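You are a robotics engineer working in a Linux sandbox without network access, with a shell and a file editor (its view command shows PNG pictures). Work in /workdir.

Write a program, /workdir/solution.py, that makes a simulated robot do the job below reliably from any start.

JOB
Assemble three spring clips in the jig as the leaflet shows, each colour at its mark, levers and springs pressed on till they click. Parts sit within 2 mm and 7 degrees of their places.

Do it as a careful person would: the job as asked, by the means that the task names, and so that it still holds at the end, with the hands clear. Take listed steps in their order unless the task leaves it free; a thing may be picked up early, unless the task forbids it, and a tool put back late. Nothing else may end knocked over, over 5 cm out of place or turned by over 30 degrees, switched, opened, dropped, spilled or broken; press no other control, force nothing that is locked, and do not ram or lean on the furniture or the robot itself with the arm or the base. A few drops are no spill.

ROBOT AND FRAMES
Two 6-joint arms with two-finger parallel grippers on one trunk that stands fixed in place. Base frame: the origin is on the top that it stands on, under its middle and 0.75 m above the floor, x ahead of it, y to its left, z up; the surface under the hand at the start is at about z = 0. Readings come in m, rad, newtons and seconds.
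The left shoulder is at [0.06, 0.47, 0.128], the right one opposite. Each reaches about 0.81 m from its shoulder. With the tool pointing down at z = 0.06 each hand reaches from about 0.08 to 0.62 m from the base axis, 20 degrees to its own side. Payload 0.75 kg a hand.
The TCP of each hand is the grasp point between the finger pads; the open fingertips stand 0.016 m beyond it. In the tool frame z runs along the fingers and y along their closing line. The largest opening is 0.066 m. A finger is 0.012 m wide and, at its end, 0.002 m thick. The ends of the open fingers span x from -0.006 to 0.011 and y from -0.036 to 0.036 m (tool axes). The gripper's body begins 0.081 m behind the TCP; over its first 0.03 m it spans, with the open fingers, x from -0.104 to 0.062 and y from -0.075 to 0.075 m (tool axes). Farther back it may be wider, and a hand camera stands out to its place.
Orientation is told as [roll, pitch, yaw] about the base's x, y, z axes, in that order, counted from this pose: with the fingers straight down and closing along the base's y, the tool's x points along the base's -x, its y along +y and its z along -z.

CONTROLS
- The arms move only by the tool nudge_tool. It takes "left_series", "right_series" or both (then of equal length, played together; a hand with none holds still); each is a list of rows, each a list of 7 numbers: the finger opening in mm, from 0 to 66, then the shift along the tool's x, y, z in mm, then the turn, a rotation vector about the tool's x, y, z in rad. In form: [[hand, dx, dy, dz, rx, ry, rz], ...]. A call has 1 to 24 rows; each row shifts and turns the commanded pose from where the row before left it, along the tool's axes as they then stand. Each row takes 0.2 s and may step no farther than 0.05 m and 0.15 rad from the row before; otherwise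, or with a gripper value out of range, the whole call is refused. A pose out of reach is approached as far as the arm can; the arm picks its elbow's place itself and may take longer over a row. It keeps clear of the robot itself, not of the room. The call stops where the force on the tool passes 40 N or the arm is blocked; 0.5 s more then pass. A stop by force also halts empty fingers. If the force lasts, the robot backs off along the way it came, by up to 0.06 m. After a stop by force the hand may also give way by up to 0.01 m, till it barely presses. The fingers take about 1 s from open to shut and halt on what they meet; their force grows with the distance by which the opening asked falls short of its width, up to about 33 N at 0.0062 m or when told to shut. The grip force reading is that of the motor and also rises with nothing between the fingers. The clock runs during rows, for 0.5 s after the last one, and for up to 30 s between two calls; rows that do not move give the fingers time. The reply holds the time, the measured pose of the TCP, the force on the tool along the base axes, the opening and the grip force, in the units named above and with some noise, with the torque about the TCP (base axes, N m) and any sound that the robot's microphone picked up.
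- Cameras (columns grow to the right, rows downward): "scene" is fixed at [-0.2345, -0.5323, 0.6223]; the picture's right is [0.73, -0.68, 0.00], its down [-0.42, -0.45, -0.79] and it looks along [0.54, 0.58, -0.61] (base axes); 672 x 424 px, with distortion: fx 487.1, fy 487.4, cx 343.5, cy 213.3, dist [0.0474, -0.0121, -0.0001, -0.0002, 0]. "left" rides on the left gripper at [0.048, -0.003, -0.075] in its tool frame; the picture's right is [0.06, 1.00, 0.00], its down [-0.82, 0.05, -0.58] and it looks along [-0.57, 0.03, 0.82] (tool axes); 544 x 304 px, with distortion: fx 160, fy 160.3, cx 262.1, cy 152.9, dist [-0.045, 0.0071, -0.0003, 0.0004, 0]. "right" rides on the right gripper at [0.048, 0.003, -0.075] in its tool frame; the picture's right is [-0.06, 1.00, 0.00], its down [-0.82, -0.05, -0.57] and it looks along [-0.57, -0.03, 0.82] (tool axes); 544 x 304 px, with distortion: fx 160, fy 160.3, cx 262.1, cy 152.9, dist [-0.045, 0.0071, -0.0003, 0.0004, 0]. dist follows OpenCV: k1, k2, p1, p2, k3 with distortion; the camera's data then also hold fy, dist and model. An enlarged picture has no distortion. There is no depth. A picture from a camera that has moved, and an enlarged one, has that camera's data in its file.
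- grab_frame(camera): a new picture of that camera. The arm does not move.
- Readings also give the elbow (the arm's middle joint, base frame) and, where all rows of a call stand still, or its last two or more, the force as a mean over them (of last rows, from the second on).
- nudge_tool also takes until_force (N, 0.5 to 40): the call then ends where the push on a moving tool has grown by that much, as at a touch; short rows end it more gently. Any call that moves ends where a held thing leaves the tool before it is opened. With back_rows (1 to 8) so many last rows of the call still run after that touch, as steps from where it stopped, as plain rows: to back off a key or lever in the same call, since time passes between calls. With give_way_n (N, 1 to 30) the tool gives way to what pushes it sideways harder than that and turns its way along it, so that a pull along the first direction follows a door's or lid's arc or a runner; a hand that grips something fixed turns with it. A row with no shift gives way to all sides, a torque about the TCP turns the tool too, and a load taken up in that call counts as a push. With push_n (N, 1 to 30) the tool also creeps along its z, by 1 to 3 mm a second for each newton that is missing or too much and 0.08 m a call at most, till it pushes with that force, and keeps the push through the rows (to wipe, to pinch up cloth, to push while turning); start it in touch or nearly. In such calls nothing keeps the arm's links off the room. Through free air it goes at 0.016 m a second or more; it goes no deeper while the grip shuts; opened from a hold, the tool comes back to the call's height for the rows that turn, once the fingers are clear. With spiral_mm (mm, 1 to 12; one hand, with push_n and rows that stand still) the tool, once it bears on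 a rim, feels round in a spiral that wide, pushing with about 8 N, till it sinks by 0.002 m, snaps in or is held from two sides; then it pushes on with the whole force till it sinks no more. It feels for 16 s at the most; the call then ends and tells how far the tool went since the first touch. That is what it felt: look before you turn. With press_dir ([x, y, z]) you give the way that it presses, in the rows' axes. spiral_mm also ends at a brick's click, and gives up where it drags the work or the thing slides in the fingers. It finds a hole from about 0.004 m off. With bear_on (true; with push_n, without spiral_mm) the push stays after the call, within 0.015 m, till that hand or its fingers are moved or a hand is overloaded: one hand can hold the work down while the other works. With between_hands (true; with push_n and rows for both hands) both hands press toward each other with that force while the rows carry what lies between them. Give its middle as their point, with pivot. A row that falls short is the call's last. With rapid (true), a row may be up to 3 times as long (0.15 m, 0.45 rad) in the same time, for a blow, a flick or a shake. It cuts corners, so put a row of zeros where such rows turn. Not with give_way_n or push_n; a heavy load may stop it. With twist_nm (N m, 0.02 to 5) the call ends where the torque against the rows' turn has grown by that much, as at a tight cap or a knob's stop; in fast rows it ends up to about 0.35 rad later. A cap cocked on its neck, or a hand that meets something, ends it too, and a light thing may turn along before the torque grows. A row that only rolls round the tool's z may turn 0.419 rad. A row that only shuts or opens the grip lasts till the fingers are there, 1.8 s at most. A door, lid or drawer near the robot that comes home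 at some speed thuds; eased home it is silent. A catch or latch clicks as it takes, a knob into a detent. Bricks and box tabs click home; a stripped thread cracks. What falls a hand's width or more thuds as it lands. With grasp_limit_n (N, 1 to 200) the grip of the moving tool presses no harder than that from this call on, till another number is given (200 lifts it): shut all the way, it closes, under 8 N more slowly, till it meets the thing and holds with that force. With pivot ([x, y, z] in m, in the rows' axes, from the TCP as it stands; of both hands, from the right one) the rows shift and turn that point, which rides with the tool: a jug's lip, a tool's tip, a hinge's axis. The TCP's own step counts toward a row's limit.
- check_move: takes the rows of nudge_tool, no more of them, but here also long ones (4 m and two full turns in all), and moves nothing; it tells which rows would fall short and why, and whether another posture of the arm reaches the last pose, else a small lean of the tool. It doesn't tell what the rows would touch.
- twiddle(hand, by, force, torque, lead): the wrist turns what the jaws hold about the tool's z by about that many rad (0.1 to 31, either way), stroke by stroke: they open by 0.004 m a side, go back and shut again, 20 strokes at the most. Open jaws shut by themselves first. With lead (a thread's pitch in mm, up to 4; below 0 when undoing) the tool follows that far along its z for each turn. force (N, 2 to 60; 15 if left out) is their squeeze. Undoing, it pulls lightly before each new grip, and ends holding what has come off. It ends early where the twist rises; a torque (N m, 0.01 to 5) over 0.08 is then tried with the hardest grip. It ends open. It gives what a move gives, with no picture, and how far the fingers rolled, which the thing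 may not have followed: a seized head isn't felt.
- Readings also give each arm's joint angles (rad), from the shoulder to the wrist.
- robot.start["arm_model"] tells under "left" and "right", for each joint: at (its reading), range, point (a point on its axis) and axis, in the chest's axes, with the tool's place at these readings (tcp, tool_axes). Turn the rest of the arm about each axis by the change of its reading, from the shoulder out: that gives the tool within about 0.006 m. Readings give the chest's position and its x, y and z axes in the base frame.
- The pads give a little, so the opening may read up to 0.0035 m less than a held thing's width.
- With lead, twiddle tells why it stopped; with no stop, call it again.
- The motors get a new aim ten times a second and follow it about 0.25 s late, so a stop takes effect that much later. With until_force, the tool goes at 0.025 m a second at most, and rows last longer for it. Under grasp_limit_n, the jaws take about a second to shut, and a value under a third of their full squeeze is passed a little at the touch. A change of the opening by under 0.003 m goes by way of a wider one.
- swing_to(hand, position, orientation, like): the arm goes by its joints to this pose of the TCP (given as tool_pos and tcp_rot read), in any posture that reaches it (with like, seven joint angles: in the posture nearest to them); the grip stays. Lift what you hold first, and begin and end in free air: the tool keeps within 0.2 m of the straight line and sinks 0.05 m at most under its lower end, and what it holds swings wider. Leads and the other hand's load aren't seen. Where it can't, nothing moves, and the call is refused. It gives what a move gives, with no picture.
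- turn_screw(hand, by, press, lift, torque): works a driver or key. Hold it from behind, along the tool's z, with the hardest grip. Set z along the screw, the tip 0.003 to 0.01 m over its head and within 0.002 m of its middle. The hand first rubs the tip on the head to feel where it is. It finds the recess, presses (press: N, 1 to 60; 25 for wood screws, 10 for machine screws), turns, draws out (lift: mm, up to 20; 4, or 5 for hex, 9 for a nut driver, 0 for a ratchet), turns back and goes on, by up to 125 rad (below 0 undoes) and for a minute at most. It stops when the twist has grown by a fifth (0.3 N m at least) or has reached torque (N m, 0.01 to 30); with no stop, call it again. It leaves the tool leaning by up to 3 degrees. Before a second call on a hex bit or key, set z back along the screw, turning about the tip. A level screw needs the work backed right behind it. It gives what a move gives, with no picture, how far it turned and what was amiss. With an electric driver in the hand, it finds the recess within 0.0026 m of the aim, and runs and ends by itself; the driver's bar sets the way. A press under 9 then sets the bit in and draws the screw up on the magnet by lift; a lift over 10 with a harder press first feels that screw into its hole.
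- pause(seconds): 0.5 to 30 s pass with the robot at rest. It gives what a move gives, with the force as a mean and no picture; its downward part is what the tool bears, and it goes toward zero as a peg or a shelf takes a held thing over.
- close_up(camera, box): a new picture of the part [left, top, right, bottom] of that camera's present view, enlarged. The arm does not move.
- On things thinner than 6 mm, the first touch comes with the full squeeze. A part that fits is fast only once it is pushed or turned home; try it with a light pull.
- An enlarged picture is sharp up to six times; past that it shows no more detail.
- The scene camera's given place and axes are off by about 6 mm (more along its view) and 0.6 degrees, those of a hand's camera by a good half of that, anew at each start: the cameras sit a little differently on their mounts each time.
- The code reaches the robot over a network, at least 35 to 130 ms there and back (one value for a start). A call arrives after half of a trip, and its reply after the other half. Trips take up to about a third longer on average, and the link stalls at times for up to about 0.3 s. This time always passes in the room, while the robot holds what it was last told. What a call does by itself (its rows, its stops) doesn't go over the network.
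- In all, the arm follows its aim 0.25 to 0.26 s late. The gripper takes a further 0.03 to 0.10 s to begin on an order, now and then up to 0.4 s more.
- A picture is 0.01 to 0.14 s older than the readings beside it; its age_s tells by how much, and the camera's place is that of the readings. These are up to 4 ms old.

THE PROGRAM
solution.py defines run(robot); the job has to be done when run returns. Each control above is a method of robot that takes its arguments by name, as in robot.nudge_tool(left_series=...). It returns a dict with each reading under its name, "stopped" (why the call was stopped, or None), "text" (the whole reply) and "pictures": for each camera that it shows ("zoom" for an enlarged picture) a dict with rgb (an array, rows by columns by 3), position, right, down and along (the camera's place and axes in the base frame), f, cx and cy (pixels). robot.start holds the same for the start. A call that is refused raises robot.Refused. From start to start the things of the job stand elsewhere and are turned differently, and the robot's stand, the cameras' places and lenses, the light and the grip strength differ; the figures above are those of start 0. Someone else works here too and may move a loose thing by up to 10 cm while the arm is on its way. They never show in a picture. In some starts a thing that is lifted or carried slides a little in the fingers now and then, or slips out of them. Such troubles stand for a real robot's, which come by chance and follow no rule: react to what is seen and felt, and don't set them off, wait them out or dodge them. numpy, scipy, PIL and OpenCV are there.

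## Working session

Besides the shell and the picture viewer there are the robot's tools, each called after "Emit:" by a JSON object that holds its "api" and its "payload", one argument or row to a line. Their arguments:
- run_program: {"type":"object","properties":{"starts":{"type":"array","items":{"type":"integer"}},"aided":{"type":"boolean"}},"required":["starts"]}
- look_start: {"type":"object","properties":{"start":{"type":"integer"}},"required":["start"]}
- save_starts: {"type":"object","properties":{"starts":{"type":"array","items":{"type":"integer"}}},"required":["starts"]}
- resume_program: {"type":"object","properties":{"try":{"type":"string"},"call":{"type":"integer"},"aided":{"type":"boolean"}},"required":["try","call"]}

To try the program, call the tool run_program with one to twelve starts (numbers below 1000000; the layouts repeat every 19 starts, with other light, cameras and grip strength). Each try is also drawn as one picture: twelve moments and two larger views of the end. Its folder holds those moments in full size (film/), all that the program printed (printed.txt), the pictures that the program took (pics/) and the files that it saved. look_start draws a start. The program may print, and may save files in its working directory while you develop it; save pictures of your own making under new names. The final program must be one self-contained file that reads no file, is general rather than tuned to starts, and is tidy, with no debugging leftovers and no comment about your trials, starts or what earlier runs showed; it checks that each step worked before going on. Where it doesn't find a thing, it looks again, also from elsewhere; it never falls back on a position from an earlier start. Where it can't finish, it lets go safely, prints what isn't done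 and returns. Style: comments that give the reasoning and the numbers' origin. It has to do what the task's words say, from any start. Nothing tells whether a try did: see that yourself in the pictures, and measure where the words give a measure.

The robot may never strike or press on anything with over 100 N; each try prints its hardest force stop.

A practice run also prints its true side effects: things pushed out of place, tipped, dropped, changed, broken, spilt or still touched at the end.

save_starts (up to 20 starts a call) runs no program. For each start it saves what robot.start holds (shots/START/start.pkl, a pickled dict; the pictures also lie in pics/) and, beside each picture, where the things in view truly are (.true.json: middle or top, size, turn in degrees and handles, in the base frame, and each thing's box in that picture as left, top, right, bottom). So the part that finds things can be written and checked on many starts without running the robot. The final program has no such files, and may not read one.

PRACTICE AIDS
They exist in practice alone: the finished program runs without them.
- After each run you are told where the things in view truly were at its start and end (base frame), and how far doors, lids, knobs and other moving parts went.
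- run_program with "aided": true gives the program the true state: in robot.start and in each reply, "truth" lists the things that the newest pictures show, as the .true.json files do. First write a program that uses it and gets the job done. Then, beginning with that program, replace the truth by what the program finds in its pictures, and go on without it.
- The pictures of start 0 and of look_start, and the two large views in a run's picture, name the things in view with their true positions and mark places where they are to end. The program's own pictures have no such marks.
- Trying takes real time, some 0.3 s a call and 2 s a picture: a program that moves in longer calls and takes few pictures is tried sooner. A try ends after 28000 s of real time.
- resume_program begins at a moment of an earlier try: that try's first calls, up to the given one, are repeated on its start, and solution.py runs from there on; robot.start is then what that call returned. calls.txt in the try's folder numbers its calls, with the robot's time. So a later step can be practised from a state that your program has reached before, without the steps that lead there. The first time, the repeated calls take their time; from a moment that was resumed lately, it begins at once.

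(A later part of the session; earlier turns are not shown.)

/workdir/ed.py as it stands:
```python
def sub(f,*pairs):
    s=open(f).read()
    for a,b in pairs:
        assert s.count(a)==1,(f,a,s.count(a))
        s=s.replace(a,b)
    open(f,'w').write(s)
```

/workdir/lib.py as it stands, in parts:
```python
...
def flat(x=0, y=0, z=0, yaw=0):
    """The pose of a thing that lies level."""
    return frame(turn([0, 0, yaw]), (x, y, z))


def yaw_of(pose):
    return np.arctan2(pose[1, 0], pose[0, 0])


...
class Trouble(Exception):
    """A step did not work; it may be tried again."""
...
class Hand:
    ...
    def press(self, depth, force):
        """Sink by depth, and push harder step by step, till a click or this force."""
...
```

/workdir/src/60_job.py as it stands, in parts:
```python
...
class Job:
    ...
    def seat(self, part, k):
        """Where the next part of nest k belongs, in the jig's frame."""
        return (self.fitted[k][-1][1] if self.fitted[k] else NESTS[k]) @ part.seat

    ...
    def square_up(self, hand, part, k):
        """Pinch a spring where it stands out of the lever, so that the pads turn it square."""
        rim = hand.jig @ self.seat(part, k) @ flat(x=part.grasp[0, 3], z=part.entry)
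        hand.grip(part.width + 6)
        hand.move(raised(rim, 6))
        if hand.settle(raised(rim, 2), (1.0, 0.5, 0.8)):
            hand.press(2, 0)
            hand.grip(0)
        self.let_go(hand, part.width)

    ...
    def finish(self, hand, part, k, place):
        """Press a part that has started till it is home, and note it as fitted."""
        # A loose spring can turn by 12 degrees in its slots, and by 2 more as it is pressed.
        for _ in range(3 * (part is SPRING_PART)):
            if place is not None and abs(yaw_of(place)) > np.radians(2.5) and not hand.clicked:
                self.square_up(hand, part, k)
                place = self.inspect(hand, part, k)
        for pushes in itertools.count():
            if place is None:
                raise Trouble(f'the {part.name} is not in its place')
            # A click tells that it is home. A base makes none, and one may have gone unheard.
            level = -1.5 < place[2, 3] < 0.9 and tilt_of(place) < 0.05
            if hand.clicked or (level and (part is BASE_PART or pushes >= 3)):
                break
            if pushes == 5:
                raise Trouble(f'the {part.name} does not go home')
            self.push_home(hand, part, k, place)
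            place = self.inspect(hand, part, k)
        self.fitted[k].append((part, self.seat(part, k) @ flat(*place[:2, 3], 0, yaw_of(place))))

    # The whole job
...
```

Emit:
{"api": "run_program", "payload": {
  "starts": [300,304,309,310],
  "aided": true
}}

```text
start 300: the program ran to its end; ended at 598 s after 442 calls; force stops 0; side effects: none; picture: runs/045_start300/film.png
truly, at the start (base frame, m): large clip base middle [0.135, 0.18, 0.021], turned 24.0 degrees; large clip base middle [0.152, 0.136, 0.021], turned -161.0 degrees; large clip base middle [0.176, 0.093, 0.021], turned 20.0 degrees; red clip lever middle [0.333, -0.301, 0.017], turned 26.0 degrees; large clip spring middle [0.37, -0.046, 0.006], turned -17.0 degrees; yellow clip lever middle [0.345, -0.35, 0.017], turned 32.0 degrees; large clip spring middle [0.407, -0.102, 0.006], turned -142.0 degrees; blue clip lever middle [0.301, -0.264, 0.017], turned -149.0 degrees; large clip spring middle [0.304, -0.193, 0.006], turned -143.0 degrees; ribbed parts board middle [0.326, -0.305, 0.008], turned -61.0 degrees; ribbed parts board middle [0.155, 0.136, 0.008], turned -68.0 degrees; leaflet middle [0.575, -0.083, 0.133], turned -90.0 degrees; brass thumb nut middle [0.295, 0.4, 0.009], turned 90.0 degrees; brass thumb nut middle [0.23, 0.4, 0.009], turned 90.0 degrees; thick black washer middle [0.46, 0.413, 0.016], turned -90.0 degrees; brass core insert middle [0.3, 0.475, 0.008], turned -80.0 degrees
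truly, at the end (base frame, m): large clip base middle [0.281, -0.05, 0.026], turned -1.0 degrees; large clip base middle [0.281, -0.112, 0.026], turned 0.0 degrees; large clip base middle [0.281, 0.012, 0.026], turned 0.0 degrees; red clip lever middle [0.277, 0.012, 0.027], turned 0.0 degrees; large clip spring middle [0.268, 0.011, 0.026], turned -179.0 degrees; yellow clip lever middle [0.277, -0.05, 0.027], turned -1.0 degrees; large clip spring middle [0.268, -0.05, 0.026], turned 0.0 degrees; blue clip lever middle [0.277, -0.112, 0.027], turned 0.0 degrees; large clip spring middle [0.268, -0.112, 0.026], turned -178.0 degrees; ribbed parts board middle [0.326, -0.305, 0.008], turned -61.0 degrees; brass thumb nut middle [0.23, 0.4, 0.009], turned 90.0 degrees; brass thumb nut middle [0.295, 0.4, 0.009], turned 90.0 degrees; ribbed parts board middle [0.155, 0.136, 0.008], turned -68.0 degrees; black core insert middle [0.23, 0.475, 0.008], turned -87.0 degrees; brass core insert middle [0.3, 0.475, 0.008], turned -80.0 degrees; brass core insert middle [0.23, 0.535, 0.008], turned -85.0 degrees
All three clips are assembled.

start 304: the program ran to its end; ended at 679 s after 473 calls; force stops 0; side effects: none; picture: runs/045_start304/film.png
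truly, at the start (base frame, m): large clip base middle [0.254, 0.279, 0.021], turned -29.0 degrees; large clip base middle [0.228, 0.238, 0.021], turned 146.0 degrees; large clip base middle [0.208, 0.193, 0.021], turned -33.0 degrees; red clip lever middle [0.144, -0.248, 0.017], turned -9.0 degrees; large clip spring middle [0.357, 0.114, 0.006], turned -57.0 degrees; yellow clip lever middle [0.126, -0.295, 0.017], turned -3.0 degrees; large clip spring middle [0.386, -0.213, 0.006], turned -97.0 degrees; blue clip lever middle [0.139, -0.199, 0.017], turned 176.0 degrees; large clip spring middle [0.208, -0.186, 0.006], turned -153.0 degrees; ribbed parts board middle [0.23, 0.237, 0.008], turned -121.0 degrees; ribbed parts board middle [0.136, -0.247, 0.008], turned -96.0 degrees; leaflet middle [0.537, -0.09, 0.133], turned -89.0 degrees; brass thumb nut middle [0.245, 0.45, 0.009], turned 90.0 degrees; thick black washer middle [0.41, 0.463, 0.016], turned -90.0 degrees; brass thumb nut middle [0.18, 0.45, 0.009], turned 90.0 degrees; copper sprue bush middle [0.41, 0.515, 0.019], turned -90.0 degrees
truly, at the end (base frame, m): large clip base middle [0.231, 0.0, 0.026], turned 0.0 degrees; large clip base middle [0.231, 0.063, 0.026], turned 0.0 degrees; large clip base middle [0.231, -0.062, 0.026], turned 0.0 degrees; red clip lever middle [0.226, 0.063, 0.027], turned 0.0 degrees; large clip spring middle [0.218, 0.063, 0.026], turned 180.0 degrees; yellow clip lever middle [0.227, 0.0, 0.027], turned 0.0 degrees; large clip spring middle [0.218, -0.062, 0.026], turned 0.0 degrees; blue clip lever middle [0.227, -0.062, 0.027], turned 1.0 degrees; large clip spring middle [0.218, 0.0, 0.026], turned 180.0 degrees; ribbed parts board middle [0.23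, 0.237, 0.008], turned -121.0 degrees; ribbed parts board middle [0.136, -0.247, 0.008], turned -96.0 degrees; brass thumb nut middle [0.245, 0.45, 0.009], turned 90.0 degrees; brass thumb nut middle [0.18, 0.45, 0.009], turned 90.0 degrees; brass core insert middle [0.25, 0.525, 0.008], turned -80.0 degrees; black core insert middle [0.18, 0.525, 0.008], turned -87.0 degrees; thick black washer middle [0.41, 0.463, 0.016], turned -90.0 degrees
All three clips are assembled.

start 309: the program ran to its end; ended at 679 s after 502 calls; force stops 0; side effects: none; picture: runs/045_start309/film.png
truly, at the start (base frame, m): large clip base middle [0.321, 0.268, 0.021], turned -27.0 degrees; large clip base middle [0.298, 0.227, 0.021], turned 148.0 degrees; large clip base middle [0.28, 0.181, 0.021], turned -31.0 degrees; red clip lever middle [0.154, -0.197, 0.017], turned -23.0 degrees; large clip spring middle [0.348, 0.042, 0.006], turned -169.0 degrees; yellow clip lever middle [0.125, -0.237, 0.017], turned -17.0 degrees; large clip spring middle [0.347, -0.149, 0.006], turned -64.0 degrees; blue clip lever middle [0.16, -0.148, 0.017], turned 162.0 degrees; large clip spring middle [0.3, -0.177, 0.006], turned -86.0 degrees; ribbed parts board middle [0.3, 0.225, 0.008], turned -119.0 degrees; leaflet middle [0.544, -0.014, 0.133], turned -80.0 degrees; ribbed parts board middle [0.146, -0.194, 0.008], turned -110.0 degrees; brass thumb nut middle [0.245, 0.45, 0.009], turned 90.0 degrees; thick black washer middle [0.41, 0.463, 0.016], turned -90.0 degrees; brass thumb nut middle [0.18, 0.45, 0.009], turned 90.0 degrees; copper sprue bush middle [0.41, 0.515, 0.019], turned -90.0 degrees
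truly, at the end (base frame, m): large clip base middle [0.231, 0.0, 0.026], turned 0.0 degrees; large clip base middle [0.232, 0.062, 0.026], turned 0.0 degrees; large clip base middle [0.231, -0.063, 0.026], turned 0.0 degrees; red clip lever middle [0.227, 0.062, 0.027], turned 0.0 degrees; large clip spring middle [0.219, 0.062, 0.026], turned 0.0 degrees; yellow clip lever middle [0.227, 0.0, 0.027], turned 0.0 degrees; large clip spring middle [0.218, 0.0, 0.026], turned 179.0 degrees; blue clip lever middle [0.227, -0.063, 0.027], turned 0.0 degrees; large clip spring middle [0.218, -0.062, 0.026], turned 0.0 degrees; ribbed parts board middle [0.3, 0.225, 0.008], turned -119.0 degrees; ribbed parts board middle [0.146, -0.194, 0.008], turned -110.0 degrees; brass thumb nut middle [0.245, 0.45, 0.009], turned 90.0 degrees; brass thumb nut middle [0.18, 0.45, 0.009], turned 90.0 degrees; brass core insert middle [0.25, 0.525, 0.008], turned -80.0 degrees; black core insert middle [0.18, 0.525, 0.008], turned -87.0 degrees; thick black washer middle [0.41, 0.463, 0.016], turned -90.0 degrees
All three clips are assembled.

start 310: the program ran to its end; ended at 745 s after 540 calls; force stops 0; side effects: none; picture: runs/045_start310/film.png
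truly, at the start (base frame, m): large clip base middle [0.333, 0.224, 0.021], turned 6.0 degrees; large clip base middle [0.336, 0.176, 0.021], turned -179.0 degrees; large clip base middle [0.346, 0.128, 0.021], turned 2.0 degrees; red clip lever middle [0.241, -0.276, 0.017], turned -33.0 degrees; large clip spring middle [0.353, -0.047, 0.006], turned 6.0 degrees; yellow clip lever middle [0.206, -0.311, 0.017], turned -27.0 degrees; large clip spring middle [0.356, -0.096, 0.006], turned -36.0 degrees; blue clip lever middle [0.256, -0.23, 0.017], turned 152.0 degrees; large clip spring middle [0.49, -0.243, 0.006], turned 24.0 degrees; ribbed parts board middle [0.339, 0.176, 0.008], turned -86.0 degrees; ribbed parts board middle [0.234, -0.272, 0.008], turned -120.0 degrees; leaflet middle [0.539, 0.02, 0.133], turned -93.0 degrees; brass thumb nut middle [0.295, 0.4, 0.009], turned 90.0 degrees; brass thumb nut middle [0.23, 0.4, 0.009], turned 90.0 degrees; thick black washer middle [0.46, 0.413, 0.016], turned -90.0 degrees; brass core insert middle [0.3, 0.475, 0.008], turned -80.0 degrees
truly, at the end (base frame, m): large clip base middle [0.281, -0.112, 0.026], turned 0.0 degrees; large clip base middle [0.281, -0.051, 0.026], turned 0.0 degrees; large clip base middle [0.281, 0.011, 0.026], turned 0.0 degrees; red clip lever middle [0.277, 0.012, 0.027], turned 1.0 degrees; large clip spring middle [0.268, 0.011, 0.026], turned -179.0 degrees; yellow clip lever middle [0.277, -0.05, 0.027], turned 0.0 degrees; large clip spring middle [0.268, -0.112, 0.026], turned 179.0 degrees; blue clip lever middle [0.277, -0.112, 0.027], turned 0.0 degrees; large clip spring middle [0.268, -0.051, 0.026], turned -180.0 degrees; ribbed parts board middle [0.234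, -0.272, 0.008], turned -120.0 degrees; brass thumb nut middle [0.23, 0.4, 0.009], turned 90.0 degrees; brass thumb nut middle [0.295, 0.4, 0.009], turned 90.0 degrees; ribbed parts board middle [0.339, 0.176, 0.008], turned -86.0 degrees; black core insert middle [0.23, 0.475, 0.008], turned -87.0 degrees; brass core insert middle [0.3, 0.475, 0.008], turned -80.0 degrees; brass core insert middle [0.23, 0.535, 0.008], turned -85.0 degrees
All three clips are assembled.
```

```bash
cd /workdir && for d in runs/045*; do echo == $d; grep -E "TWIST|PINCH|spring in seat|TROUBLE|RESULT spring|STOPPED" $d/say.txt | cut -c1-120; done
```

```text
== runs/045_start300
[324 433s] TWIST 9.68
[329 439s] spring in seat (-0.00 -0.22 1.17 | 0.0 -1.0 0.6)
[340 452s] spring in seat (-0.00 0.03 0.09 | 0.2 -0.8 0.5)
[340 452s] RESULT spring 0 True (-13.22 61.55 0.50 | 0.0 0.0 0.5)
[366 483s] TWIST 8.08
[371 489s] spring in seat (0.00 -0.22 1.40 | -0.7 -0.4 2.3)
[381 501s] spring in seat (-0.01 -0.23 0.02 | -0.7 -0.5 2.4)
[381 501s] RESULT spring 2 True (-13.04 -62.47 0.50 | 0.0 0.0 2.2)
[412 552s] TWIST 10.00
[417 558s] spring in seat (0.04 0.33 2.84 | -0.0 -2.1 -4.2)
[426 573s] PINCH gap 11.80 clicked False (-2.87 0.19 9.25 | 0.0 0.0 0.3)
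[430 577s] spring in seat (-0.06 0.95 2.63 | -0.4 -1.5 0.5)
[441 592s] spring in seat (0.01 0.28 0.96 | -0.8 -1.8 -0.6)
[441 592s] RESULT spring 1 True (-13.20 -0.12 0.50 | 0.0 0.0 -0.4)
== runs/045_start304
[323 454s] TWIST -6.47
[328 460s] spring in seat (0.00 -0.03 0.85 | -0.7 -0.9 -3.3)
[336 472s] PINCH gap 12.00 clicked False (-2.99 1.09 8.78 | 0.5 0.1 0.0)
[340 476s] spring in seat (0.00 0.00 1.20 | 0.1 -0.7 0.0)
[352 492s] spring in seat (-0.01 -0.01 0.11 | -0.0 -0.6 -0.1)
[352 492s] RESULT spring 0 True (-13.19 62.37 0.50 | 0.0 0.0 -0.3)
[391 557s] TWIST -7.69
[396 563s] spring in seat (0.01 0.26 1.78 | 0.7 -0.4 -1.0)
[407 577s] spring in seat (-0.01 0.04 -0.01 | 0.2 -0.5 -1.0)
[407 577s] RESULT spring 2 True (-13.04 -62.34 0.50 | 0.0 0.0 0.0)
[440 627s] TWIST -7.66
[445 633s] spring in seat (0.01 -0.20 1.44 | 2.6 -2.6 2.9)
[459 657s] PINCH gap 12.00 clicked False (-3.01 -1.19 8.76 | -0.4 0.1 0.1)
[463 661s] spring in seat (0.02 -0.32 1.53 | 3.6 -2.7 1.4)
[472 673s] spring in seat (-0.10 -0.97 0.50 | -0.4 -2.8 -1.0)
[472 673s] RESULT spring 1 True (-12.66 -0.51 0.50 | 0.0 0.0 -0.9)
== runs/045_start309
[332 442s] TWIST -5.23
[337 447s] spring in seat (0.00 -0.18 1.23 | 0.3 -0.6 0.1)
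[353 470s] spring in seat (-0.00 -0.04 -0.04 | 0.0 -0.5 0.1)
[353 470s] RESULT spring 0 True (-12.32 62.38 0.50 | 0.0 0.0 0.3)
[387 514s] TWIST 10.83
[392 519s] spring in seat (0.01 0.23 1.40 | 1.8 -0.3 -3.2)
[400 530s] PINCH gap 11.80 clicked False (-5.33 -0.84 8.46 | -0.5 0.1 0.0)
[404 534s] spring in seat (-0.01 0.01 0.82 | -0.2 -1.1 -0.1)
[419 557s] spring in seat (-0.01 -0.05 0.26 | -0.3 -0.8 -0.1)
[419 557s] RESULT spring 2 True (-13.24 -62.36 0.50 | 0.0 0.0 -0.4)
[458 616s] TWIST -7.43
[463 622s] spring in seat (-0.01 0.10 2.11 | -2.0 0.3 -2.8)
[471 633s] PINCH gap 11.80 clicked False (-4.18 -0.75 8.81 | 0.1 -0.1 -0.1)
[475 637s] spring in seat (-0.00 0.07 2.33 | -0.5 -2.7 -5.2)
[487 656s] PINCH gap 11.80 clicked False (-3.90 -0.06 9.70 | -0.2 -0.2 -0.4)
[491 660s] spring in seat (-0.00 0.14 1.94 | 0.0 -3.4 -0.6)
[501 673s] spring in seat (-0.01 0.01 0.94 | -0.7 -2.8 -1.3)
[501 673s] RESULT spring 1 True (-13.21 -0.33 0.50 | 0.0 0.0 -1.4)
== runs/045_start310
[92 124s] TROUBLE the base is no longer where it was
[370 498s] TWIST 11.34
[375 504s] spring in seat (-0.02 0.04 1.18 | 0.5 -0.6 3.0)
[387 522s] PINCH gap 11.70 clicked False (-3.88 -0.21 9.69 | -0.1 -0.1 0.5)
[391 526s] spring in seat (0.01 0.35 1.27 | -0.4 -0.9 0.1)
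[403 543s] spring in seat (-0.00 0.01 0.06 | -0.1 -0.7 0.1)
[403 543s] RESULT spring 0 True (-13.15 61.46 0.50 | 0.0 0.0 0.7)
[434 588s] TWIST 10.47
[439 594s] spring in seat (0.00 0.02 1.04 | 0.1 0.0 -0.7)
[451 612s] spring in seat (-0.00 -0.04 0.22 | -0.2 -0.9 -0.8)
[451 612s] RESULT spring 2 True (-13.18 -62.21 0.50 | 0.0 0.0 -0.8)
[512 706s] TWIST -9.77
[517 712s] spring in seat (0.02 0.20 2.15 | 1.2 -1.9 -4.8)
[524 722s] PINCH gap 5.10 clicked False (-3.92 -0.42 11.14 | -0.3 0.0 0.1)
[528 726s] spring in seat (-0.00 0.00 1.67 | -0.4 -2.0 -0.5)
[539 739s] spring in seat (0.00 -0.01 0.54 | -0.2 -1.7 -0.2)
[539 739s] RESULT spring 1 True (-13.18 -0.48 0.50 | 0.0 0.0 -0.0)
```

```bash
cd /workdir && python3 - <<'E'
import ed
ed.sub('src/60_job.py',
("""            hand.press(2, 0)
""","""            hand.press(2, 4)
"""),
("""        self.fitted[k].append((part, self.seat(part, k) @ flat(*place[:2, 3], 0, yaw_of(place))))
""","""        if abs(yaw_of(place)) > np.radians(7):   # as the job says
            raise Trouble(f'the {part.name} sits askew')
        self.fitted[k].append((part, self.seat(part, k) @ flat(*place[:2, 3], 0, yaw_of(place))))
"""))
E
awk 'length>100' src/*.py; sed -n '/def square_up/,/# The whole job/p' src/60_job.py; ./build.sh exp.py
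```

```text
    def square_up(self, hand, part, k):
        """Pinch a spring where it stands out of the lever, so that the pads turn it square."""
        rim = hand.jig @ self.seat(part, k) @ flat(x=part.grasp[0, 3], z=part.entry)
        hand.grip(part.width + 6)
        hand.move(raised(rim, 6))
        if hand.settle(raised(rim, 2), (1.0, 0.5, 0.8)):
            hand.press(2, 4)
            hand.grip(0)
        self.let_go(hand, part.width)

    def push_home(self, hand, part, k, place):
        """Press on the part with the shut fingertips; a lever or a spring, till it clicks."""
        top = (hand.jig @ self.seat(part, k) @ levelled(place)
               @ (flat(z=SPRING_HEIGHT) if part is SPRING_PART else flat(x=-2, z=3.6)))
        hand.grip(3)   # a little apart, they straddle the ridge of a spring
        hand.move(raised(top, 6))
        if hand.settle(raised(top, 2.5), (1.0, 0.7, 1.0)):
            # With the joints' friction, 26 N still reads under the 40 N at which the robot stops.
            hand.press(2.5 + place[2, 3], 8 if part is BASE_PART else 26)
        hand.move(hand.leaning(raised(hand.pose, 20)))

    def finish(self, hand, part, k, place):
        """Press a part that has started till it is home, and note it as fitted."""
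        # A loose spring can turn by 12 degrees in its slots, and by 2 more as it is pressed.
        for _ in range(3 * (part is SPRING_PART)):
            if place is not None and abs(yaw_of(place)) > np.radians(2.5) and not hand.clicked:
                self.square_up(hand, part, k)
                place = self.inspect(hand, part, k)
        for pushes in itertools.count():
            if place is None:
                raise Trouble(f'the {part.name} is not in its place')
            # A click tells that it is home. A base makes none, and one may have gone unheard.
            level = -1.5 < place[2, 3] < 0.9 and tilt_of(place) < 0.05
            if hand.clicked or (level and (part is BASE_PART or pushes >= 3)):
                break
            if pushes == 5:
                raise Trouble(f'the {part.name} does not go home')
            self.push_home(hand, part, k, place)
            place = self.inspect(hand, part, k)
        if abs(yaw_of(place)) > np.radians(7):   # as the job says
            raise Trouble(f'the {part.name} sits askew')
        self.fitted[k].append((part, self.seat(part, k) @ flat(*place[:2, 3], 0, yaw_of(place))))

    # The whole job
```

Emit:
{"api": "run_program", "payload": {
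  "starts": [312,313,314,315,316,317,318,319,320,321,322,323]
}}

```text
start 312: the program ran to its end; ended at 784 s after 554 calls; force stops 0; side effects: none; picture: runs/046_start312/film.png
truly, at the start (base frame, m): large clip base middle [0.201, 0.25, 0.021], turned -7.0 degrees; large clip base middle [0.193, 0.202, 0.021], turned 168.0 degrees; large clip base middle [0.191, 0.154, 0.021], turned -11.0 degrees; red clip lever middle [0.321, -0.294, 0.017], turned 25.0 degrees; large clip spring middle [0.316, 0.167, 0.006], turned 175.0 degrees; yellow clip lever middle [0.332, -0.342, 0.017], turned 31.0 degrees; large clip spring middle [0.434, -0.205, 0.006], turned 104.0 degrees; blue clip lever middle [0.29, -0.256, 0.017], turned -150.0 degrees; large clip spring middle [0.445, -0.338, 0.006], turned 55.0 degrees; leaflet middle [0.509, 0.047, 0.133], turned -101.0 degrees; ribbed parts board middle [0.196, 0.202, 0.008], turned -99.0 degrees; ribbed parts board middle [0.314, -0.297, 0.008], turned -62.0 degrees; brass thumb nut middle [0.295, 0.4, 0.009], turned 90.0 degrees; brass thumb nut middle [0.23, 0.4, 0.009], turned 90.0 degrees; thick black washer middle [0.46, 0.413, 0.016], turned -90.0 degrees; brass core insert middle [0.3, 0.475, 0.008], turned -80.0 degrees
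truly, at the end (base frame, m): large clip base middle [0.281, 0.012, 0.026], turned 0.0 degrees; large clip base middle [0.281, -0.112, 0.026], turned 0.0 degrees; large clip base middle [0.281, -0.05, 0.026], turned 0.0 degrees; red clip lever middle [0.277, 0.012, 0.027], turned 0.0 degrees; large clip spring middle [0.268, 0.012, 0.026], turned 180.0 degrees; yellow clip lever middle [0.277, -0.05, 0.027], turned 0.0 degrees; large clip spring middle [0.268, -0.112, 0.026], turned -180.0 degrees; blue clip lever middle [0.277, -0.112, 0.027], turned 0.0 degrees; large clip spring middle [0.268, -0.05, 0.026], turned 180.0 degrees; ribbed parts board middle [0.314, -0.297, 0.008], turned -62.0 degrees; ribbed parts board middle [0.196, 0.202, 0.008], turned -99.0 degrees; brass thumb nut middle [0.23, 0.4, 0.009], turned 90.0 degrees; brass thumb nut middle [0.295, 0.4, 0.009], turned 90.0 degrees; black core insert middle [0.23, 0.475, 0.008], turned -87.0 degrees; brass core insert middle [0.3, 0.475, 0.008], turned -80.0 degrees; brass core insert middle [0.23, 0.535, 0.008], turned -85.0 degrees
All three clips are assembled.

start 313: the program ran to its end; ended at 717 s after 495 calls; force stops 0; side effects: none; picture: runs/046_start313/film.png
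truly, at the start (base frame, m): large clip base middle [0.272, 0.224, 0.021], turned 13.0 degrees; large clip base middle [0.281, 0.177, 0.021], turned -172.0 degrees; large clip base middle [0.296, 0.13, 0.021], turned 9.0 degrees; red clip lever middle [0.219, -0.28, 0.017], turned 26.0 degrees; large clip spring middle [0.407, 0.136, 0.006], turned -75.0 degrees; yellow clip lever middle [0.231, -0.329, 0.017], turned 32.0 degrees; large clip spring middle [0.378, -0.247, 0.006], turned 6.0 degrees; blue clip lever middle [0.187, -0.243, 0.017], turned -149.0 degrees; large clip spring middle [0.329, -0.234, 0.006], turned -31.0 degrees; ribbed parts board middle [0.283, 0.177, 0.008], turned -79.0 degrees; leaflet middle [0.543, 0.075, 0.133], turned -88.0 degrees; ribbed parts board middle [0.212, -0.284, 0.008], turned -61.0 degrees; brass thumb nut middle [0.295, 0.4, 0.009], turned 90.0 degrees; brass thumb nut middle [0.23, 0.4, 0.009], turned 90.0 degrees; thick black washer middle [0.46, 0.413, 0.016], turned -90.0 degrees; copper sprue bush middle [0.46, 0.465, 0.019], turned -90.0 degrees
truly, at the end (base frame, m): large clip base middle [0.281, 0.012, 0.026], turned 0.0 degrees; large clip base middle [0.282, -0.05, 0.026], turned 0.0 degrees; large clip base middle [0.281, -0.112, 0.026], turned 0.0 degrees; red clip lever middle [0.277, 0.012, 0.027], turned 0.0 degrees; large clip spring middle [0.268, 0.012, 0.026], turned -179.0 degrees; yellow clip lever middle [0.277, -0.05, 0.027], turned 0.0 degrees; large clip spring middle [0.268, -0.112, 0.026], turned 179.0 degrees; blue clip lever middle [0.277, -0.112, 0.027], turned 0.0 degrees; large clip spring middle [0.269, -0.05, 0.026], turned -178.0 degrees; ribbed parts board middle [0.212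, -0.284, 0.008], turned -61.0 degrees; brass thumb nut middle [0.23, 0.4, 0.009], turned 90.0 degrees; ribbed parts board middle [0.283, 0.177, 0.008], turned -79.0 degrees; brass thumb nut middle [0.295, 0.4, 0.009], turned 90.0 degrees; black core insert middle [0.23, 0.475, 0.008], turned -87.0 degrees; brass core insert middle [0.3, 0.475, 0.008], turned -80.0 degrees; brass core insert middle [0.23, 0.535, 0.008], turned -85.0 degrees
All three clips are assembled.

start 314: the program ran to its end; ended at 705 s after 497 calls; force stops 0; side effects: none; picture: runs/046_start314/film.png
truly, at the start (base frame, m): large clip base middle [0.314, 0.222, 0.021], turned -31.0 degrees; large clip base middle [0.287, 0.183, 0.021], turned 144.0 degrees; large clip base middle [0.265, 0.139, 0.021], turned -35.0 degrees; red clip lever middle [0.176, -0.3, 0.017], turned -14.0 degrees; large clip spring middle [0.401, 0.066, 0.006], turned 130.0 degrees; yellow clip lever middle [0.154, -0.344, 0.017], turned -8.0 degrees; large clip spring middle [0.213, -0.167, 0.006], turned 38.0 degrees; blue clip lever middle [0.175, -0.251, 0.017], turned 171.0 degrees; large clip spring middle [0.387, -0.204, 0.006], turned 149.0 degrees; ribbed parts board middle [0.289, 0.181, 0.008], turned -123.0 degrees; leaflet middle [0.596, 0.008, 0.133], turned -81.0 degrees; ribbed parts board middle [0.168, -0.298, 0.008], turned -101.0 degrees; brass thumb nut middle [0.295, 0.4, 0.009], turned 90.0 degrees; brass thumb nut middle [0.23, 0.4, 0.009], turned 90.0 degrees; thick black washer middle [0.46, 0.413, 0.016], turned -90.0 degrees; brass core insert middle [0.3, 0.475, 0.008], turned -80.0 degrees
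truly, at the end (base frame, m): large clip base middle [0.281, -0.05, 0.026], turned 0.0 degrees; large clip base middle [0.281, 0.013, 0.026], turned 0.0 degrees; large clip base middle [0.281, -0.112, 0.026], turned 0.0 degrees; red clip lever middle [0.277, 0.013, 0.027], turned 0.0 degrees; large clip spring middle [0.268, 0.013, 0.026], turned 1.0 degrees; yellow clip lever middle [0.277, -0.05, 0.027], turned 0.0 degrees; large clip spring middle [0.268, -0.112, 0.026], turned -1.0 degrees; blue clip lever middle [0.277, -0.112, 0.027], turned 0.0 degrees; large clip spring middle [0.268, -0.05, 0.026], turned -1.0 degrees; ribbed parts board middle [0.168, -0.298, 0.008], turned -101.0 degrees; brass thumb nut middle [0.23, 0.4, 0.009], turned 90.0 degrees; ribbed parts board middle [0.289, 0.181, 0.008], turned -123.0 degrees; brass thumb nut middle [0.295, 0.4, 0.009], turned 90.0 degrees; black core insert middle [0.23, 0.475, 0.008], turned -87.0 degrees; brass core insert middle [0.3, 0.475, 0.008], turned -80.0 degrees; brass core insert middle [0.23, 0.535, 0.008], turned -85.0 degrees
All three clips are assembled.

start 315: the program ran to its end; ended at 658 s after 490 calls; force stops 0; side effects: none; picture: runs/046_start315/film.png
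truly, at the start (base frame, m): large clip base middle [0.188, 0.22, 0.021], turned -23.0 degrees; large clip base middle [0.167, 0.177, 0.021], turned 152.0 degrees; large clip base middle [0.151, 0.13, 0.021], turned -27.0 degrees; red clip lever middle [0.216, -0.315, 0.017], turned 28.0 degrees; large clip spring middle [0.264, 0.14, 0.006], turned 74.0 degrees; yellow clip lever middle [0.23, -0.362, 0.017], turned 34.0 degrees; large clip spring middle [0.327, -0.061, 0.006], turned 136.0 degrees; blue clip lever middle [0.183, -0.279, 0.017], turned -147.0 degrees; large clip spring middle [0.17, -0.195, 0.006], turned -151.0 degrees; leaflet middle [0.521, 0.005, 0.133], turned -73.0 degrees; thick black washer middle [0.41, 0.413, 0.016], turned -90.0 degrees; ribbed parts board middle [0.169, 0.175, 0.008], turned -115.0 degrees; brass thumb nut middle [0.245, 0.4, 0.009], turned 90.0 degrees; copper sprue bush middle [0.41, 0.465, 0.019], turned -90.0 degrees; ribbed parts board middle [0.209, -0.319, 0.008], turned -59.0 degrees; wooden bush holder middle [0.41, 0.465, 0.009], turned -90.0 degrees
truly, at the end (base frame, m): large clip base middle [0.231, 0.012, 0.026], turned -1.0 degrees; large clip base middle [0.231, -0.112, 0.026], turned 0.0 degrees; large clip base middle [0.231, -0.05, 0.026], turned 0.0 degrees; red clip lever middle [0.227, 0.012, 0.027], turned 0.0 degrees; large clip spring middle [0.219, 0.012, 0.026], turned 1.0 degrees; yellow clip lever middle [0.227, -0.05, 0.027], turned 0.0 degrees; large clip spring middle [0.218, -0.05, 0.026], turned -180.0 degrees; blue clip lever middle [0.227, -0.112, 0.027], turned -1.0 degrees; large clip spring middle [0.219, -0.112, 0.026], turned 179.0 degrees; ribbed parts board middle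 [0.209, -0.319, 0.008], turned -59.0 degrees; brass thumb nut middle [0.245, 0.4, 0.009], turned 90.0 degrees; brass thumb nut middle [0.18, 0.4, 0.009], turned 90.0 degrees; ribbed parts board middle [0.169, 0.175, 0.008], turned -115.0 degrees; brass core insert middle [0.25, 0.475, 0.008], turned -80.0 degrees; black core insert middle [0.18, 0.475, 0.008], turned -87.0 degrees; thick black washer middle [0.41, 0.413, 0.016], turned -90.0 degrees
All three clips are assembled.

start 316: the program ran to its end; ended at 605 s after 465 calls; force stops 0; side effects: none; picture: runs/046_start316/film.png
truly, at the start (base frame, m): large clip base middle [0.22, 0.226, 0.021], turned -23.0 degrees; large clip base middle [0.199, 0.183, 0.021], turned 152.0 degrees; large clip base middle [0.184, 0.136, 0.021], turned -27.0 degrees; red clip lever middle [0.165, -0.302, 0.017], turned -36.0 degrees; large clip spring middle [0.364, 0.164, 0.006], turned -94.0 degrees; yellow clip lever middle [0.128, -0.335, 0.017], turned -30.0 degrees; large clip spring middle [0.409, -0.224, 0.006], turned 55.0 degrees; blue clip lever middle [0.182, -0.256, 0.017], turned 149.0 degrees; large clip spring middle [0.374, -0.287, 0.006], turned -117.0 degrees; ribbed parts board middle [0.201, 0.181, 0.008], turned -115.0 degrees; leaflet middle [0.561, -0.081, 0.133], turned -91.0 degrees; ribbed parts board middle [0.158, -0.297, 0.008], turned -123.0 degrees; brass thumb nut middle [0.295, 0.4, 0.009], turned 90.0 degrees; brass thumb nut middle [0.23, 0.4, 0.009], turned 90.0 degrees; thick black washer middle [0.46, 0.413, 0.016], turned -90.0 degrees; brass core insert middle [0.3, 0.475, 0.008], turned -80.0 degrees
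truly, at the end (base frame, m): large clip base middle [0.281, 0.012, 0.026], turned 0.0 degrees; large clip base middle [0.282, -0.112, 0.026], turned 0.0 degrees; large clip base middle [0.281, -0.05, 0.026], turned 0.0 degrees; red clip lever middle [0.276, 0.012, 0.027], turned 0.0 degrees; large clip spring middle [0.268, 0.012, 0.026], turned 0.0 degrees; yellow clip lever middle [0.277, -0.05, 0.027], turned 0.0 degrees; large clip spring middle [0.268, -0.05, 0.026], turned -180.0 degrees; blue clip lever middle [0.277, -0.112, 0.027], turned -1.0 degrees; large clip spring middle [0.269, -0.112, 0.026], turned -1.0 degrees; ribbed parts board middle [0.158, -0.297, 0.008], turned -123.0 degrees; ribbed parts board middle [0.201, 0.181, 0.008], turned -115.0 degrees; brass thumb nut middle [0.23, 0.4, 0.009], turned 90.0 degrees; brass thumb nut middle [0.295, 0.4, 0.009], turned 90.0 degrees; black core insert middle [0.23, 0.475, 0.008], turned -87.0 degrees; brass core insert middle [0.3, 0.475, 0.008], turned -80.0 degrees; brass core insert middle [0.23, 0.535, 0.008], turned -85.0 degrees
All three clips are assembled.

start 317: the program ran to its end; ended at 782 s after 571 calls; force stops 0; side effects: none; picture: runs/046_start317/film.png
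truly, at the start (base frame, m): large clip base middle [0.368, 0.296, 0.021], turned -13.0 degrees; large clip base middle [0.354, 0.251, 0.021], turned 162.0 degrees; large clip base middle [0.347, 0.202, 0.021], turned -17.0 degrees; red clip lever middle [0.309, -0.198, 0.017], turned 23.0 degrees; large clip spring middle [0.373, 0.007, 0.006], turned -98.0 degrees; yellow clip lever middle [0.318, -0.247, 0.017], turned 29.0 degrees; large clip spring middle [0.435, 0.003, 0.006], turned 33.0 degrees; blue clip lever middle [0.279, -0.159, 0.017], turned -152.0 degrees; large clip spring middle [0.394, -0.245, 0.006], turned 178.0 degrees; ribbed parts board middle [0.357, 0.25, 0.008], turned -105.0 degrees; ribbed parts board middle [0.302, -0.202, 0.008], turned -64.0 degrees; leaflet middle [0.602, 0.062, 0.133], turned -87.0 degrees; brass thumb nut middle [0.295, 0.5, 0.009], turned 90.0 degrees; brass thumb nut middle [0.23, 0.5, 0.009], turned 90.0 degrees; thick black washer middle [0.46, 0.513, 0.016], turned -90.0 degrees; copper sprue bush middle [0.46, 0.565, 0.019], turned -90.0 degrees
truly, at the end (base frame, m): large clip base middle [0.281, 0.051, 0.026], turned 0.0 degrees; large clip base middle [0.281, 0.113, 0.026], turned 0.0 degrees; large clip base middle [0.281, -0.012, 0.026], turned 0.0 degrees; red clip lever middle [0.276, 0.113, 0.027], turned 0.0 degrees; large clip spring middle [0.268, 0.113, 0.026], turned 0.0 degrees; yellow clip lever middle [0.276, 0.051, 0.027], turned 0.0 degrees; large clip spring middle [0.268, -0.013, 0.026], turned -179.0 degrees; blue clip lever middle [0.277, -0.012, 0.027], turned 1.0 degrees; large clip spring middle [0.268, 0.051, 0.026], turned -1.0 degrees; ribbed parts board middle [0.302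, -0.202, 0.008], turned -64.0 degrees; ribbed parts board middle [0.357, 0.25, 0.008], turned -105.0 degrees; brass thumb nut middle [0.23, 0.5, 0.009], turned 90.0 degrees; brass thumb nut middle [0.295, 0.5, 0.009], turned 90.0 degrees; black core insert middle [0.23, 0.575, 0.008], turned -87.0 degrees; brass core insert middle [0.3, 0.575, 0.008], turned -80.0 degrees; thick black washer middle [0.46, 0.513, 0.016], turned -90.0 degrees
All three clips are assembled.

start 318: the program ran to its end; ended at 592 s after 448 calls; force stops 0; side effects: none; picture: runs/046_start318/film.png
truly, at the start (base frame, m): large clip base middle [0.218, 0.261, 0.021], turned 16.0 degrees; large clip base middle [0.229, 0.214, 0.021], turned -169.0 degrees; large clip base middle [0.247, 0.169, 0.021], turned 12.0 degrees; red clip lever middle [0.158, -0.138, 0.017], turned 4.0 degrees; yellow clip lever middle [0.151, -0.187, 0.017], turned 10.0 degrees; large clip spring middle [0.344, -0.127, 0.006], turned 141.0 degrees; blue clip lever middle [0.142, -0.092, 0.017], turned -171.0 degrees; ribbed parts board middle [0.232, 0.214, 0.008], turned -76.0 degrees; leaflet middle [0.592, -0.076, 0.133], turned -83.0 degrees; ribbed parts board middle [0.15, -0.139, 0.008], turned -83.0 degrees; brass thumb nut middle [0.295, 0.45, 0.009], turned 90.0 degrees; brass thumb nut middle [0.23, 0.45, 0.009], turned 90.0 degrees; thick black washer middle [0.46, 0.463, 0.016], turned -90.0 degrees; brass core insert middle [0.3, 0.525, 0.008], turned -80.0 degrees; black core insert middle [0.23, 0.525, 0.008], turned -87.0 degrees; copper sprue bush middle [0.46, 0.515, 0.019], turned -90.0 degrees
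truly, at the end (base frame, m): large clip base middle [0.281, 0.063, 0.026], turned 0.0 degrees; large clip base middle [0.281, 0.0, 0.026], turned 0.0 degrees; large clip base middle [0.281, -0.062, 0.026], turned 0.0 degrees; red clip lever middle [0.276, 0.063, 0.027], turned 0.0 degrees; large clip spring middle [0.268, 0.063, 0.026], turned 180.0 degrees; yellow clip lever middle [0.277, 0.0, 0.027], turned 0.0 degrees; large clip spring middle [0.268, -0.062, 0.026], turned 1.0 degrees; blue clip lever middle [0.277, -0.062, 0.027], turned 1.0 degrees; large clip spring middle [0.268, 0.0, 0.026], turned 180.0 degrees; ribbed parts board middle [0.232, 0.214, 0.008], turned -76.0 degrees; ribbed parts board middle [0.15, -0.139, 0.008], turned -83.0 degrees; brass thumb nut middle [0.23, 0.45, 0.009], turned 90.0 degrees; brass thumb nut middle [0.295, 0.45, 0.009], turned 90.0 degrees; black core insert middle [0.23, 0.525, 0.008], turned -87.0 degrees; brass core insert middle [0.3, 0.525, 0.008], turned -80.0 degrees; thick black washer middle [0.46, 0.463, 0.016], turned -90.0 degrees
All three clips are assembled.

start 319: the program ran to its end; ended at 561 s after 420 calls; force stops 0; side effects: none; picture: runs/046_start319/film.png
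truly, at the start (base frame, m): large clip base middle [0.135, 0.18, 0.021], turned 24.0 degrees; large clip base middle [0.152, 0.136, 0.021], turned -161.0 degrees; large clip base middle [0.176, 0.093, 0.021], turned 20.0 degrees; red clip lever middle [0.333, -0.301, 0.017], turned 26.0 degrees; large clip spring middle [0.37, -0.046, 0.006], turned -17.0 degrees; yellow clip lever middle [0.345, -0.349, 0.017], turned 32.0 degrees; large clip spring middle [0.407, -0.102, 0.006], turned -142.0 degrees; blue clip lever middle [0.301, -0.264, 0.017], turned -149.0 degrees; large clip spring middle [0.305, -0.193, 0.006], turned -143.0 degrees; ribbed parts board middle [0.154, 0.136, 0.008], turned -68.0 degrees; ribbed parts board middle [0.326, -0.305, 0.008], turned -61.0 degrees; leaflet middle [0.575, -0.083, 0.133], turned -90.0 degrees; brass thumb nut middle [0.295, 0.4, 0.009], turned 90.0 degrees; brass thumb nut middle [0.23, 0.4, 0.009], turned 90.0 degrees; thick black washer middle [0.46, 0.413, 0.016], turned -90.0 degrees; brass core insert middle [0.3, 0.475, 0.008], turned -80.0 degrees
truly, at the end (base frame, m): large clip base middle [0.281, -0.05, 0.026], turned 0.0 degrees; large clip base middle [0.282, -0.112, 0.026], turned 0.0 degrees; large clip base middle [0.281, 0.012, 0.026], turned 0.0 degrees; red clip lever middle [0.276, 0.012, 0.027], turned 0.0 degrees; large clip spring middle [0.268, 0.012, 0.026], turned -178.0 degrees; yellow clip lever middle [0.277, -0.05, 0.027], turned 0.0 degrees; large clip spring middle [0.268, -0.05, 0.026], turned 0.0 degrees; blue clip lever middle [0.277, -0.112, 0.027], turned 0.0 degrees; large clip spring middle [0.269, -0.112, 0.026], turned -180.0 degrees; ribbed parts board middle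 [0.326, -0.305, 0.008], turned -61.0 degrees; brass thumb nut middle [0.23, 0.4, 0.009], turned 90.0 degrees; brass thumb nut middle [0.295, 0.4, 0.009], turned 90.0 degrees; ribbed parts board middle [0.154, 0.136, 0.008], turned -68.0 degrees; black core insert middle [0.23, 0.475, 0.008], turned -87.0 degrees; brass core insert middle [0.3, 0.475, 0.008], turned -80.0 degrees; brass core insert middle [0.23, 0.535, 0.008], turned -85.0 degrees
All three clips are assembled.

start 320: the program ran to its end; ended at 875 s after 659 calls; force stops 0; side effects: none; picture: runs/046_start320/film.png
truly, at the start (base frame, m): large clip base middle [0.198, 0.26, 0.021], turned 7.0 degrees; large clip base middle [0.201, 0.212, 0.021], turned -178.0 degrees; large clip base middle [0.212, 0.165, 0.021], turned 3.0 degrees; red clip lever middle [0.187, -0.306, 0.017], turned -1.0 degrees; large clip spring middle [0.361, -0.016, 0.006], turned -21.0 degrees; yellow clip lever middle [0.176, -0.354, 0.017], turned 5.0 degrees; large clip spring middle [0.292, -0.188, 0.006], turned 30.0 degrees; blue clip lever middle [0.175, -0.259, 0.017], turned -176.0 degrees; large clip spring middle [0.279, -0.273, 0.006], turned -157.0 degrees; leaflet middle [0.572, -0.139, 0.133], turned -93.0 degrees; ribbed parts board middle [0.204, 0.212, 0.008], turned -85.0 degrees; ribbed parts board middle [0.179, -0.306, 0.008], turned -88.0 degrees; brass thumb nut middle [0.295, 0.4, 0.009], turned 90.0 degrees; brass thumb nut middle [0.23, 0.4, 0.009], turned 90.0 degrees; thick black washer middle [0.46, 0.413, 0.016], turned -90.0 degrees; brass core insert middle [0.3, 0.475, 0.008], turned -80.0 degrees
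truly, at the end (base frame, m): large clip base middle [0.281, 0.012, 0.026], turned 0.0 degrees; large clip base middle [0.281, -0.112, 0.026], turned 0.0 degrees; large clip base middle [0.281, -0.05, 0.026], turned 0.0 degrees; red clip lever middle [0.276, 0.012, 0.027], turned 0.0 degrees; large clip spring middle [0.268, 0.012, 0.026], turned 177.0 degrees; yellow clip lever middle [0.277, -0.05, 0.027], turned 0.0 degrees; large clip spring middle [0.268, -0.05, 0.026], turned 1.0 degrees; blue clip lever middle [0.277, -0.112, 0.027], turned 0.0 degrees; large clip spring middle [0.268, -0.112, 0.026], turned -180.0 degrees; ribbed parts board middle [0.179, -0.306, 0.008], turned -88.0 degrees; ribbed parts board middle [0.204, 0.212, 0.008], turned -85.0 degrees; brass thumb nut middle [0.23, 0.4, 0.009], turned 90.0 degrees; brass thumb nut middle [0.295, 0.4, 0.009], turned 90.0 degrees; black core insert middle [0.23, 0.475, 0.008], turned -87.0 degrees; brass core insert middle [0.3, 0.475, 0.008], turned -80.0 degrees; brass core insert middle [0.23, 0.535, 0.008], turned -85.0 degrees
All three clips are assembled.

start 321: the program ran to its end; ended at 642 s after 448 calls; force stops 0; side effects: none; picture: runs/046_start321/film.png
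truly, at the start (base frame, m): large clip base middle [0.3, 0.256, 0.021], turned -19.0 degrees; large clip base middle [0.282, 0.211, 0.021], turned 156.0 degrees; large clip base middle [0.27, 0.164, 0.021], turned -23.0 degrees; red clip lever middle [0.25, -0.294, 0.017], turned 35.0 degrees; large clip spring middle [0.377, 0.186, 0.006], turned 147.0 degrees; yellow clip lever middle [0.27, -0.34, 0.017], turned 41.0 degrees; large clip spring middle [0.29, -0.185, 0.006], turned 81.0 degrees; blue clip lever middle [0.213, -0.262, 0.017], turned -140.0 degrees; large clip spring middle [0.365, -0.224, 0.006], turned -92.0 degrees; leaflet middle [0.54, -0.15, 0.133], turned -90.0 degrees; ribbed parts board middle [0.284, 0.21, 0.008], turned -111.0 degrees; ribbed parts board middle [0.244, -0.299, 0.008], turned -52.0 degrees; brass thumb nut middle [0.295, 0.4, 0.009], turned 90.0 degrees; brass thumb nut middle [0.23, 0.4, 0.009], turned 90.0 degrees; thick black washer middle [0.46, 0.413, 0.016], turned -90.0 degrees; brass core insert middle [0.3, 0.475, 0.008], turned -80.0 degrees
truly, at the end (base frame, m): large clip base middle [0.281, -0.05, 0.026], turned 0.0 degrees; large clip base middle [0.281, 0.012, 0.026], turned -1.0 degrees; large clip base middle [0.281, -0.112, 0.026], turned 0.0 degrees; red clip lever middle [0.277, 0.012, 0.027], turned 0.0 degrees; large clip spring middle [0.268, 0.012, 0.026], turned 0.0 degrees; yellow clip lever middle [0.276, -0.051, 0.027], turned -1.0 degrees; large clip spring middle [0.268, -0.112, 0.026], turned 0.0 degrees; blue clip lever middle [0.277, -0.113, 0.027], turned 0.0 degrees; large clip spring middle [0.268, -0.05, 0.026], turned 0.0 degrees; ribbed parts board middle [0.244, -0.299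, 0.008], turned -52.0 degrees; ribbed parts board middle [0.284, 0.21, 0.008], turned -111.0 degrees; brass thumb nut middle [0.23, 0.4, 0.009], turned 90.0 degrees; brass thumb nut middle [0.295, 0.4, 0.009], turned 90.0 degrees; black core insert middle [0.23, 0.475, 0.008], turned -87.0 degrees; brass core insert middle [0.3, 0.475, 0.008], turned -80.0 degrees; brass core insert middle [0.23, 0.535, 0.008], turned -85.0 degrees
All three clips are assembled.

start 322: the program ran to its end; ended at 697 s after 478 calls; force stops 0; side effects: none; picture: runs/046_start322/film.png
truly, at the start (base frame, m): large clip base middle [0.321, 0.198, 0.021], turned 10.0 degrees; large clip base middle [0.327, 0.15, 0.021], turned -175.0 degrees; large clip base middle [0.339, 0.103, 0.021], turned 6.0 degrees; red clip lever middle [0.187, -0.271, 0.017], turned -14.0 degrees; large clip spring middle [0.185, 0.316, 0.006], turned 73.0 degrees; yellow clip lever middle [0.165, -0.316, 0.017], turned -8.0 degrees; large clip spring middle [0.386, -0.049, 0.006], turned 135.0 degrees; blue clip lever middle [0.187, -0.222, 0.017], turned 171.0 degrees; large clip spring middle [0.367, -0.099, 0.006], turned -98.0 degrees; leaflet middle [0.53, -0.07, 0.133], turned -93.0 degrees; thick black washer middle [0.41, 0.463, 0.016], turned -90.0 degrees; copper sprue bush middle [0.41, 0.515, 0.019], turned -90.0 degrees; wooden bush holder middle [0.41, 0.515, 0.009], turned -90.0 degrees; ribbed parts board middle [0.329, 0.15, 0.008], turned -82.0 degrees; thick black washer middle [0.41, 0.567, 0.016], turned -90.0 degrees; steel locating ring middle [0.33, 0.55, 0.005], turned -90.0 degrees
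truly, at the end (base frame, m): large clip base middle [0.231, 0.0, 0.026], turned 0.0 degrees; large clip base middle [0.231, -0.062, 0.026], turned 0.0 degrees; large clip base middle [0.231, 0.063, 0.026], turned 0.0 degrees; red clip lever middle [0.227, 0.063, 0.027], turned 0.0 degrees; large clip spring middle [0.218, 0.0, 0.026], turned 1.0 degrees; yellow clip lever middle [0.227, 0.0, 0.027], turned 0.0 degrees; large clip spring middle [0.218, 0.063, 0.026], turned 0.0 degrees; blue clip lever middle [0.227, -0.062, 0.027], turned 0.0 degrees; large clip spring middle [0.218, -0.062, 0.026], turned 0.0 degrees; ribbed parts board middle [0.179, -0.27, 0.008], turned -101.0 degrees; ribbed parts board middle [0.329, 0.15, 0.008], turned -82.0 degrees; brass core insert middle [0.25, 0.525, 0.008], turned -80.0 degrees; thick black washer middle [0.41, 0.463, 0.016], turned -90.0 degrees; copper sprue bush middle [0.41, 0.515, 0.019], turned -90.0 degrees; steel locating ring middle [0.33, 0.55, 0.005], turned -90.0 degrees; brass core insert middle [0.18, 0.585, 0.008], turned -85.0 degrees
All three clips are assembled.

start 323: the program ran to its end; ended at 627 s after 464 calls; force stops 0; side effects: none; picture: runs/046_start323/film.png
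truly, at the start (base frame, m): large clip base middle [0.254, 0.279, 0.021], turned -29.0 degrees; large clip base middle [0.228, 0.238, 0.021], turned 146.0 degrees; large clip base middle [0.208, 0.193, 0.021], turned -33.0 degrees; red clip lever middle [0.144, -0.248, 0.017], turned -9.0 degrees; large clip spring middle [0.357, 0.114, 0.006], turned -57.0 degrees; yellow clip lever middle [0.126, -0.295, 0.017], turned -3.0 degrees; large clip spring middle [0.386, -0.213, 0.006], turned -97.0 degrees; blue clip lever middle [0.139, -0.199, 0.017], turned 176.0 degrees; large clip spring middle [0.208, -0.186, 0.006], turned -153.0 degrees; ribbed parts board middle [0.23, 0.237, 0.008], turned -121.0 degrees; leaflet middle [0.537, -0.09, 0.133], turned -89.0 degrees; ribbed parts board middle [0.136, -0.247, 0.008], turned -96.0 degrees; brass thumb nut middle [0.245, 0.45, 0.009], turned 90.0 degrees; thick black washer middle [0.41, 0.463, 0.016], turned -90.0 degrees; brass thumb nut middle [0.18, 0.45, 0.009], turned 90.0 degrees
truly, at the end (base frame, m): large clip base middle [0.232, 0.0, 0.026], turned 0.0 degrees; large clip base middle [0.231, -0.062, 0.026], turned 0.0 degrees; large clip base middle [0.231, 0.063, 0.026], turned 0.0 degrees; red clip lever middle [0.227, 0.063, 0.027], turned 1.0 degrees; large clip spring middle [0.219, 0.063, 0.026], turned -180.0 degrees; yellow clip lever middle [0.227, 0.0, 0.027], turned -1.0 degrees; large clip spring middle [0.218, -0.062, 0.026], turned 0.0 degrees; blue clip lever middle [0.227, -0.062, 0.027], turned 0.0 degrees; large clip spring middle [0.219, 0.0, 0.026], turned 178.0 degrees; ribbed parts board middle [0.23, 0.237, 0.008], turned -121.0 degrees; ribbed parts board middle [0.136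, -0.247, 0.008], turned -96.0 degrees; brass thumb nut middle [0.245, 0.45, 0.009], turned 90.0 degrees; brass thumb nut middle [0.18, 0.45, 0.009], turned 90.0 degrees; black core insert middle [0.18, 0.525, 0.008], turned -87.0 degrees; brass core insert middle [0.25, 0.525, 0.008], turned -80.0 degrees; thick black washer middle [0.41, 0.463, 0.016], turned -90.0 degrees
All three clips are assembled.
```

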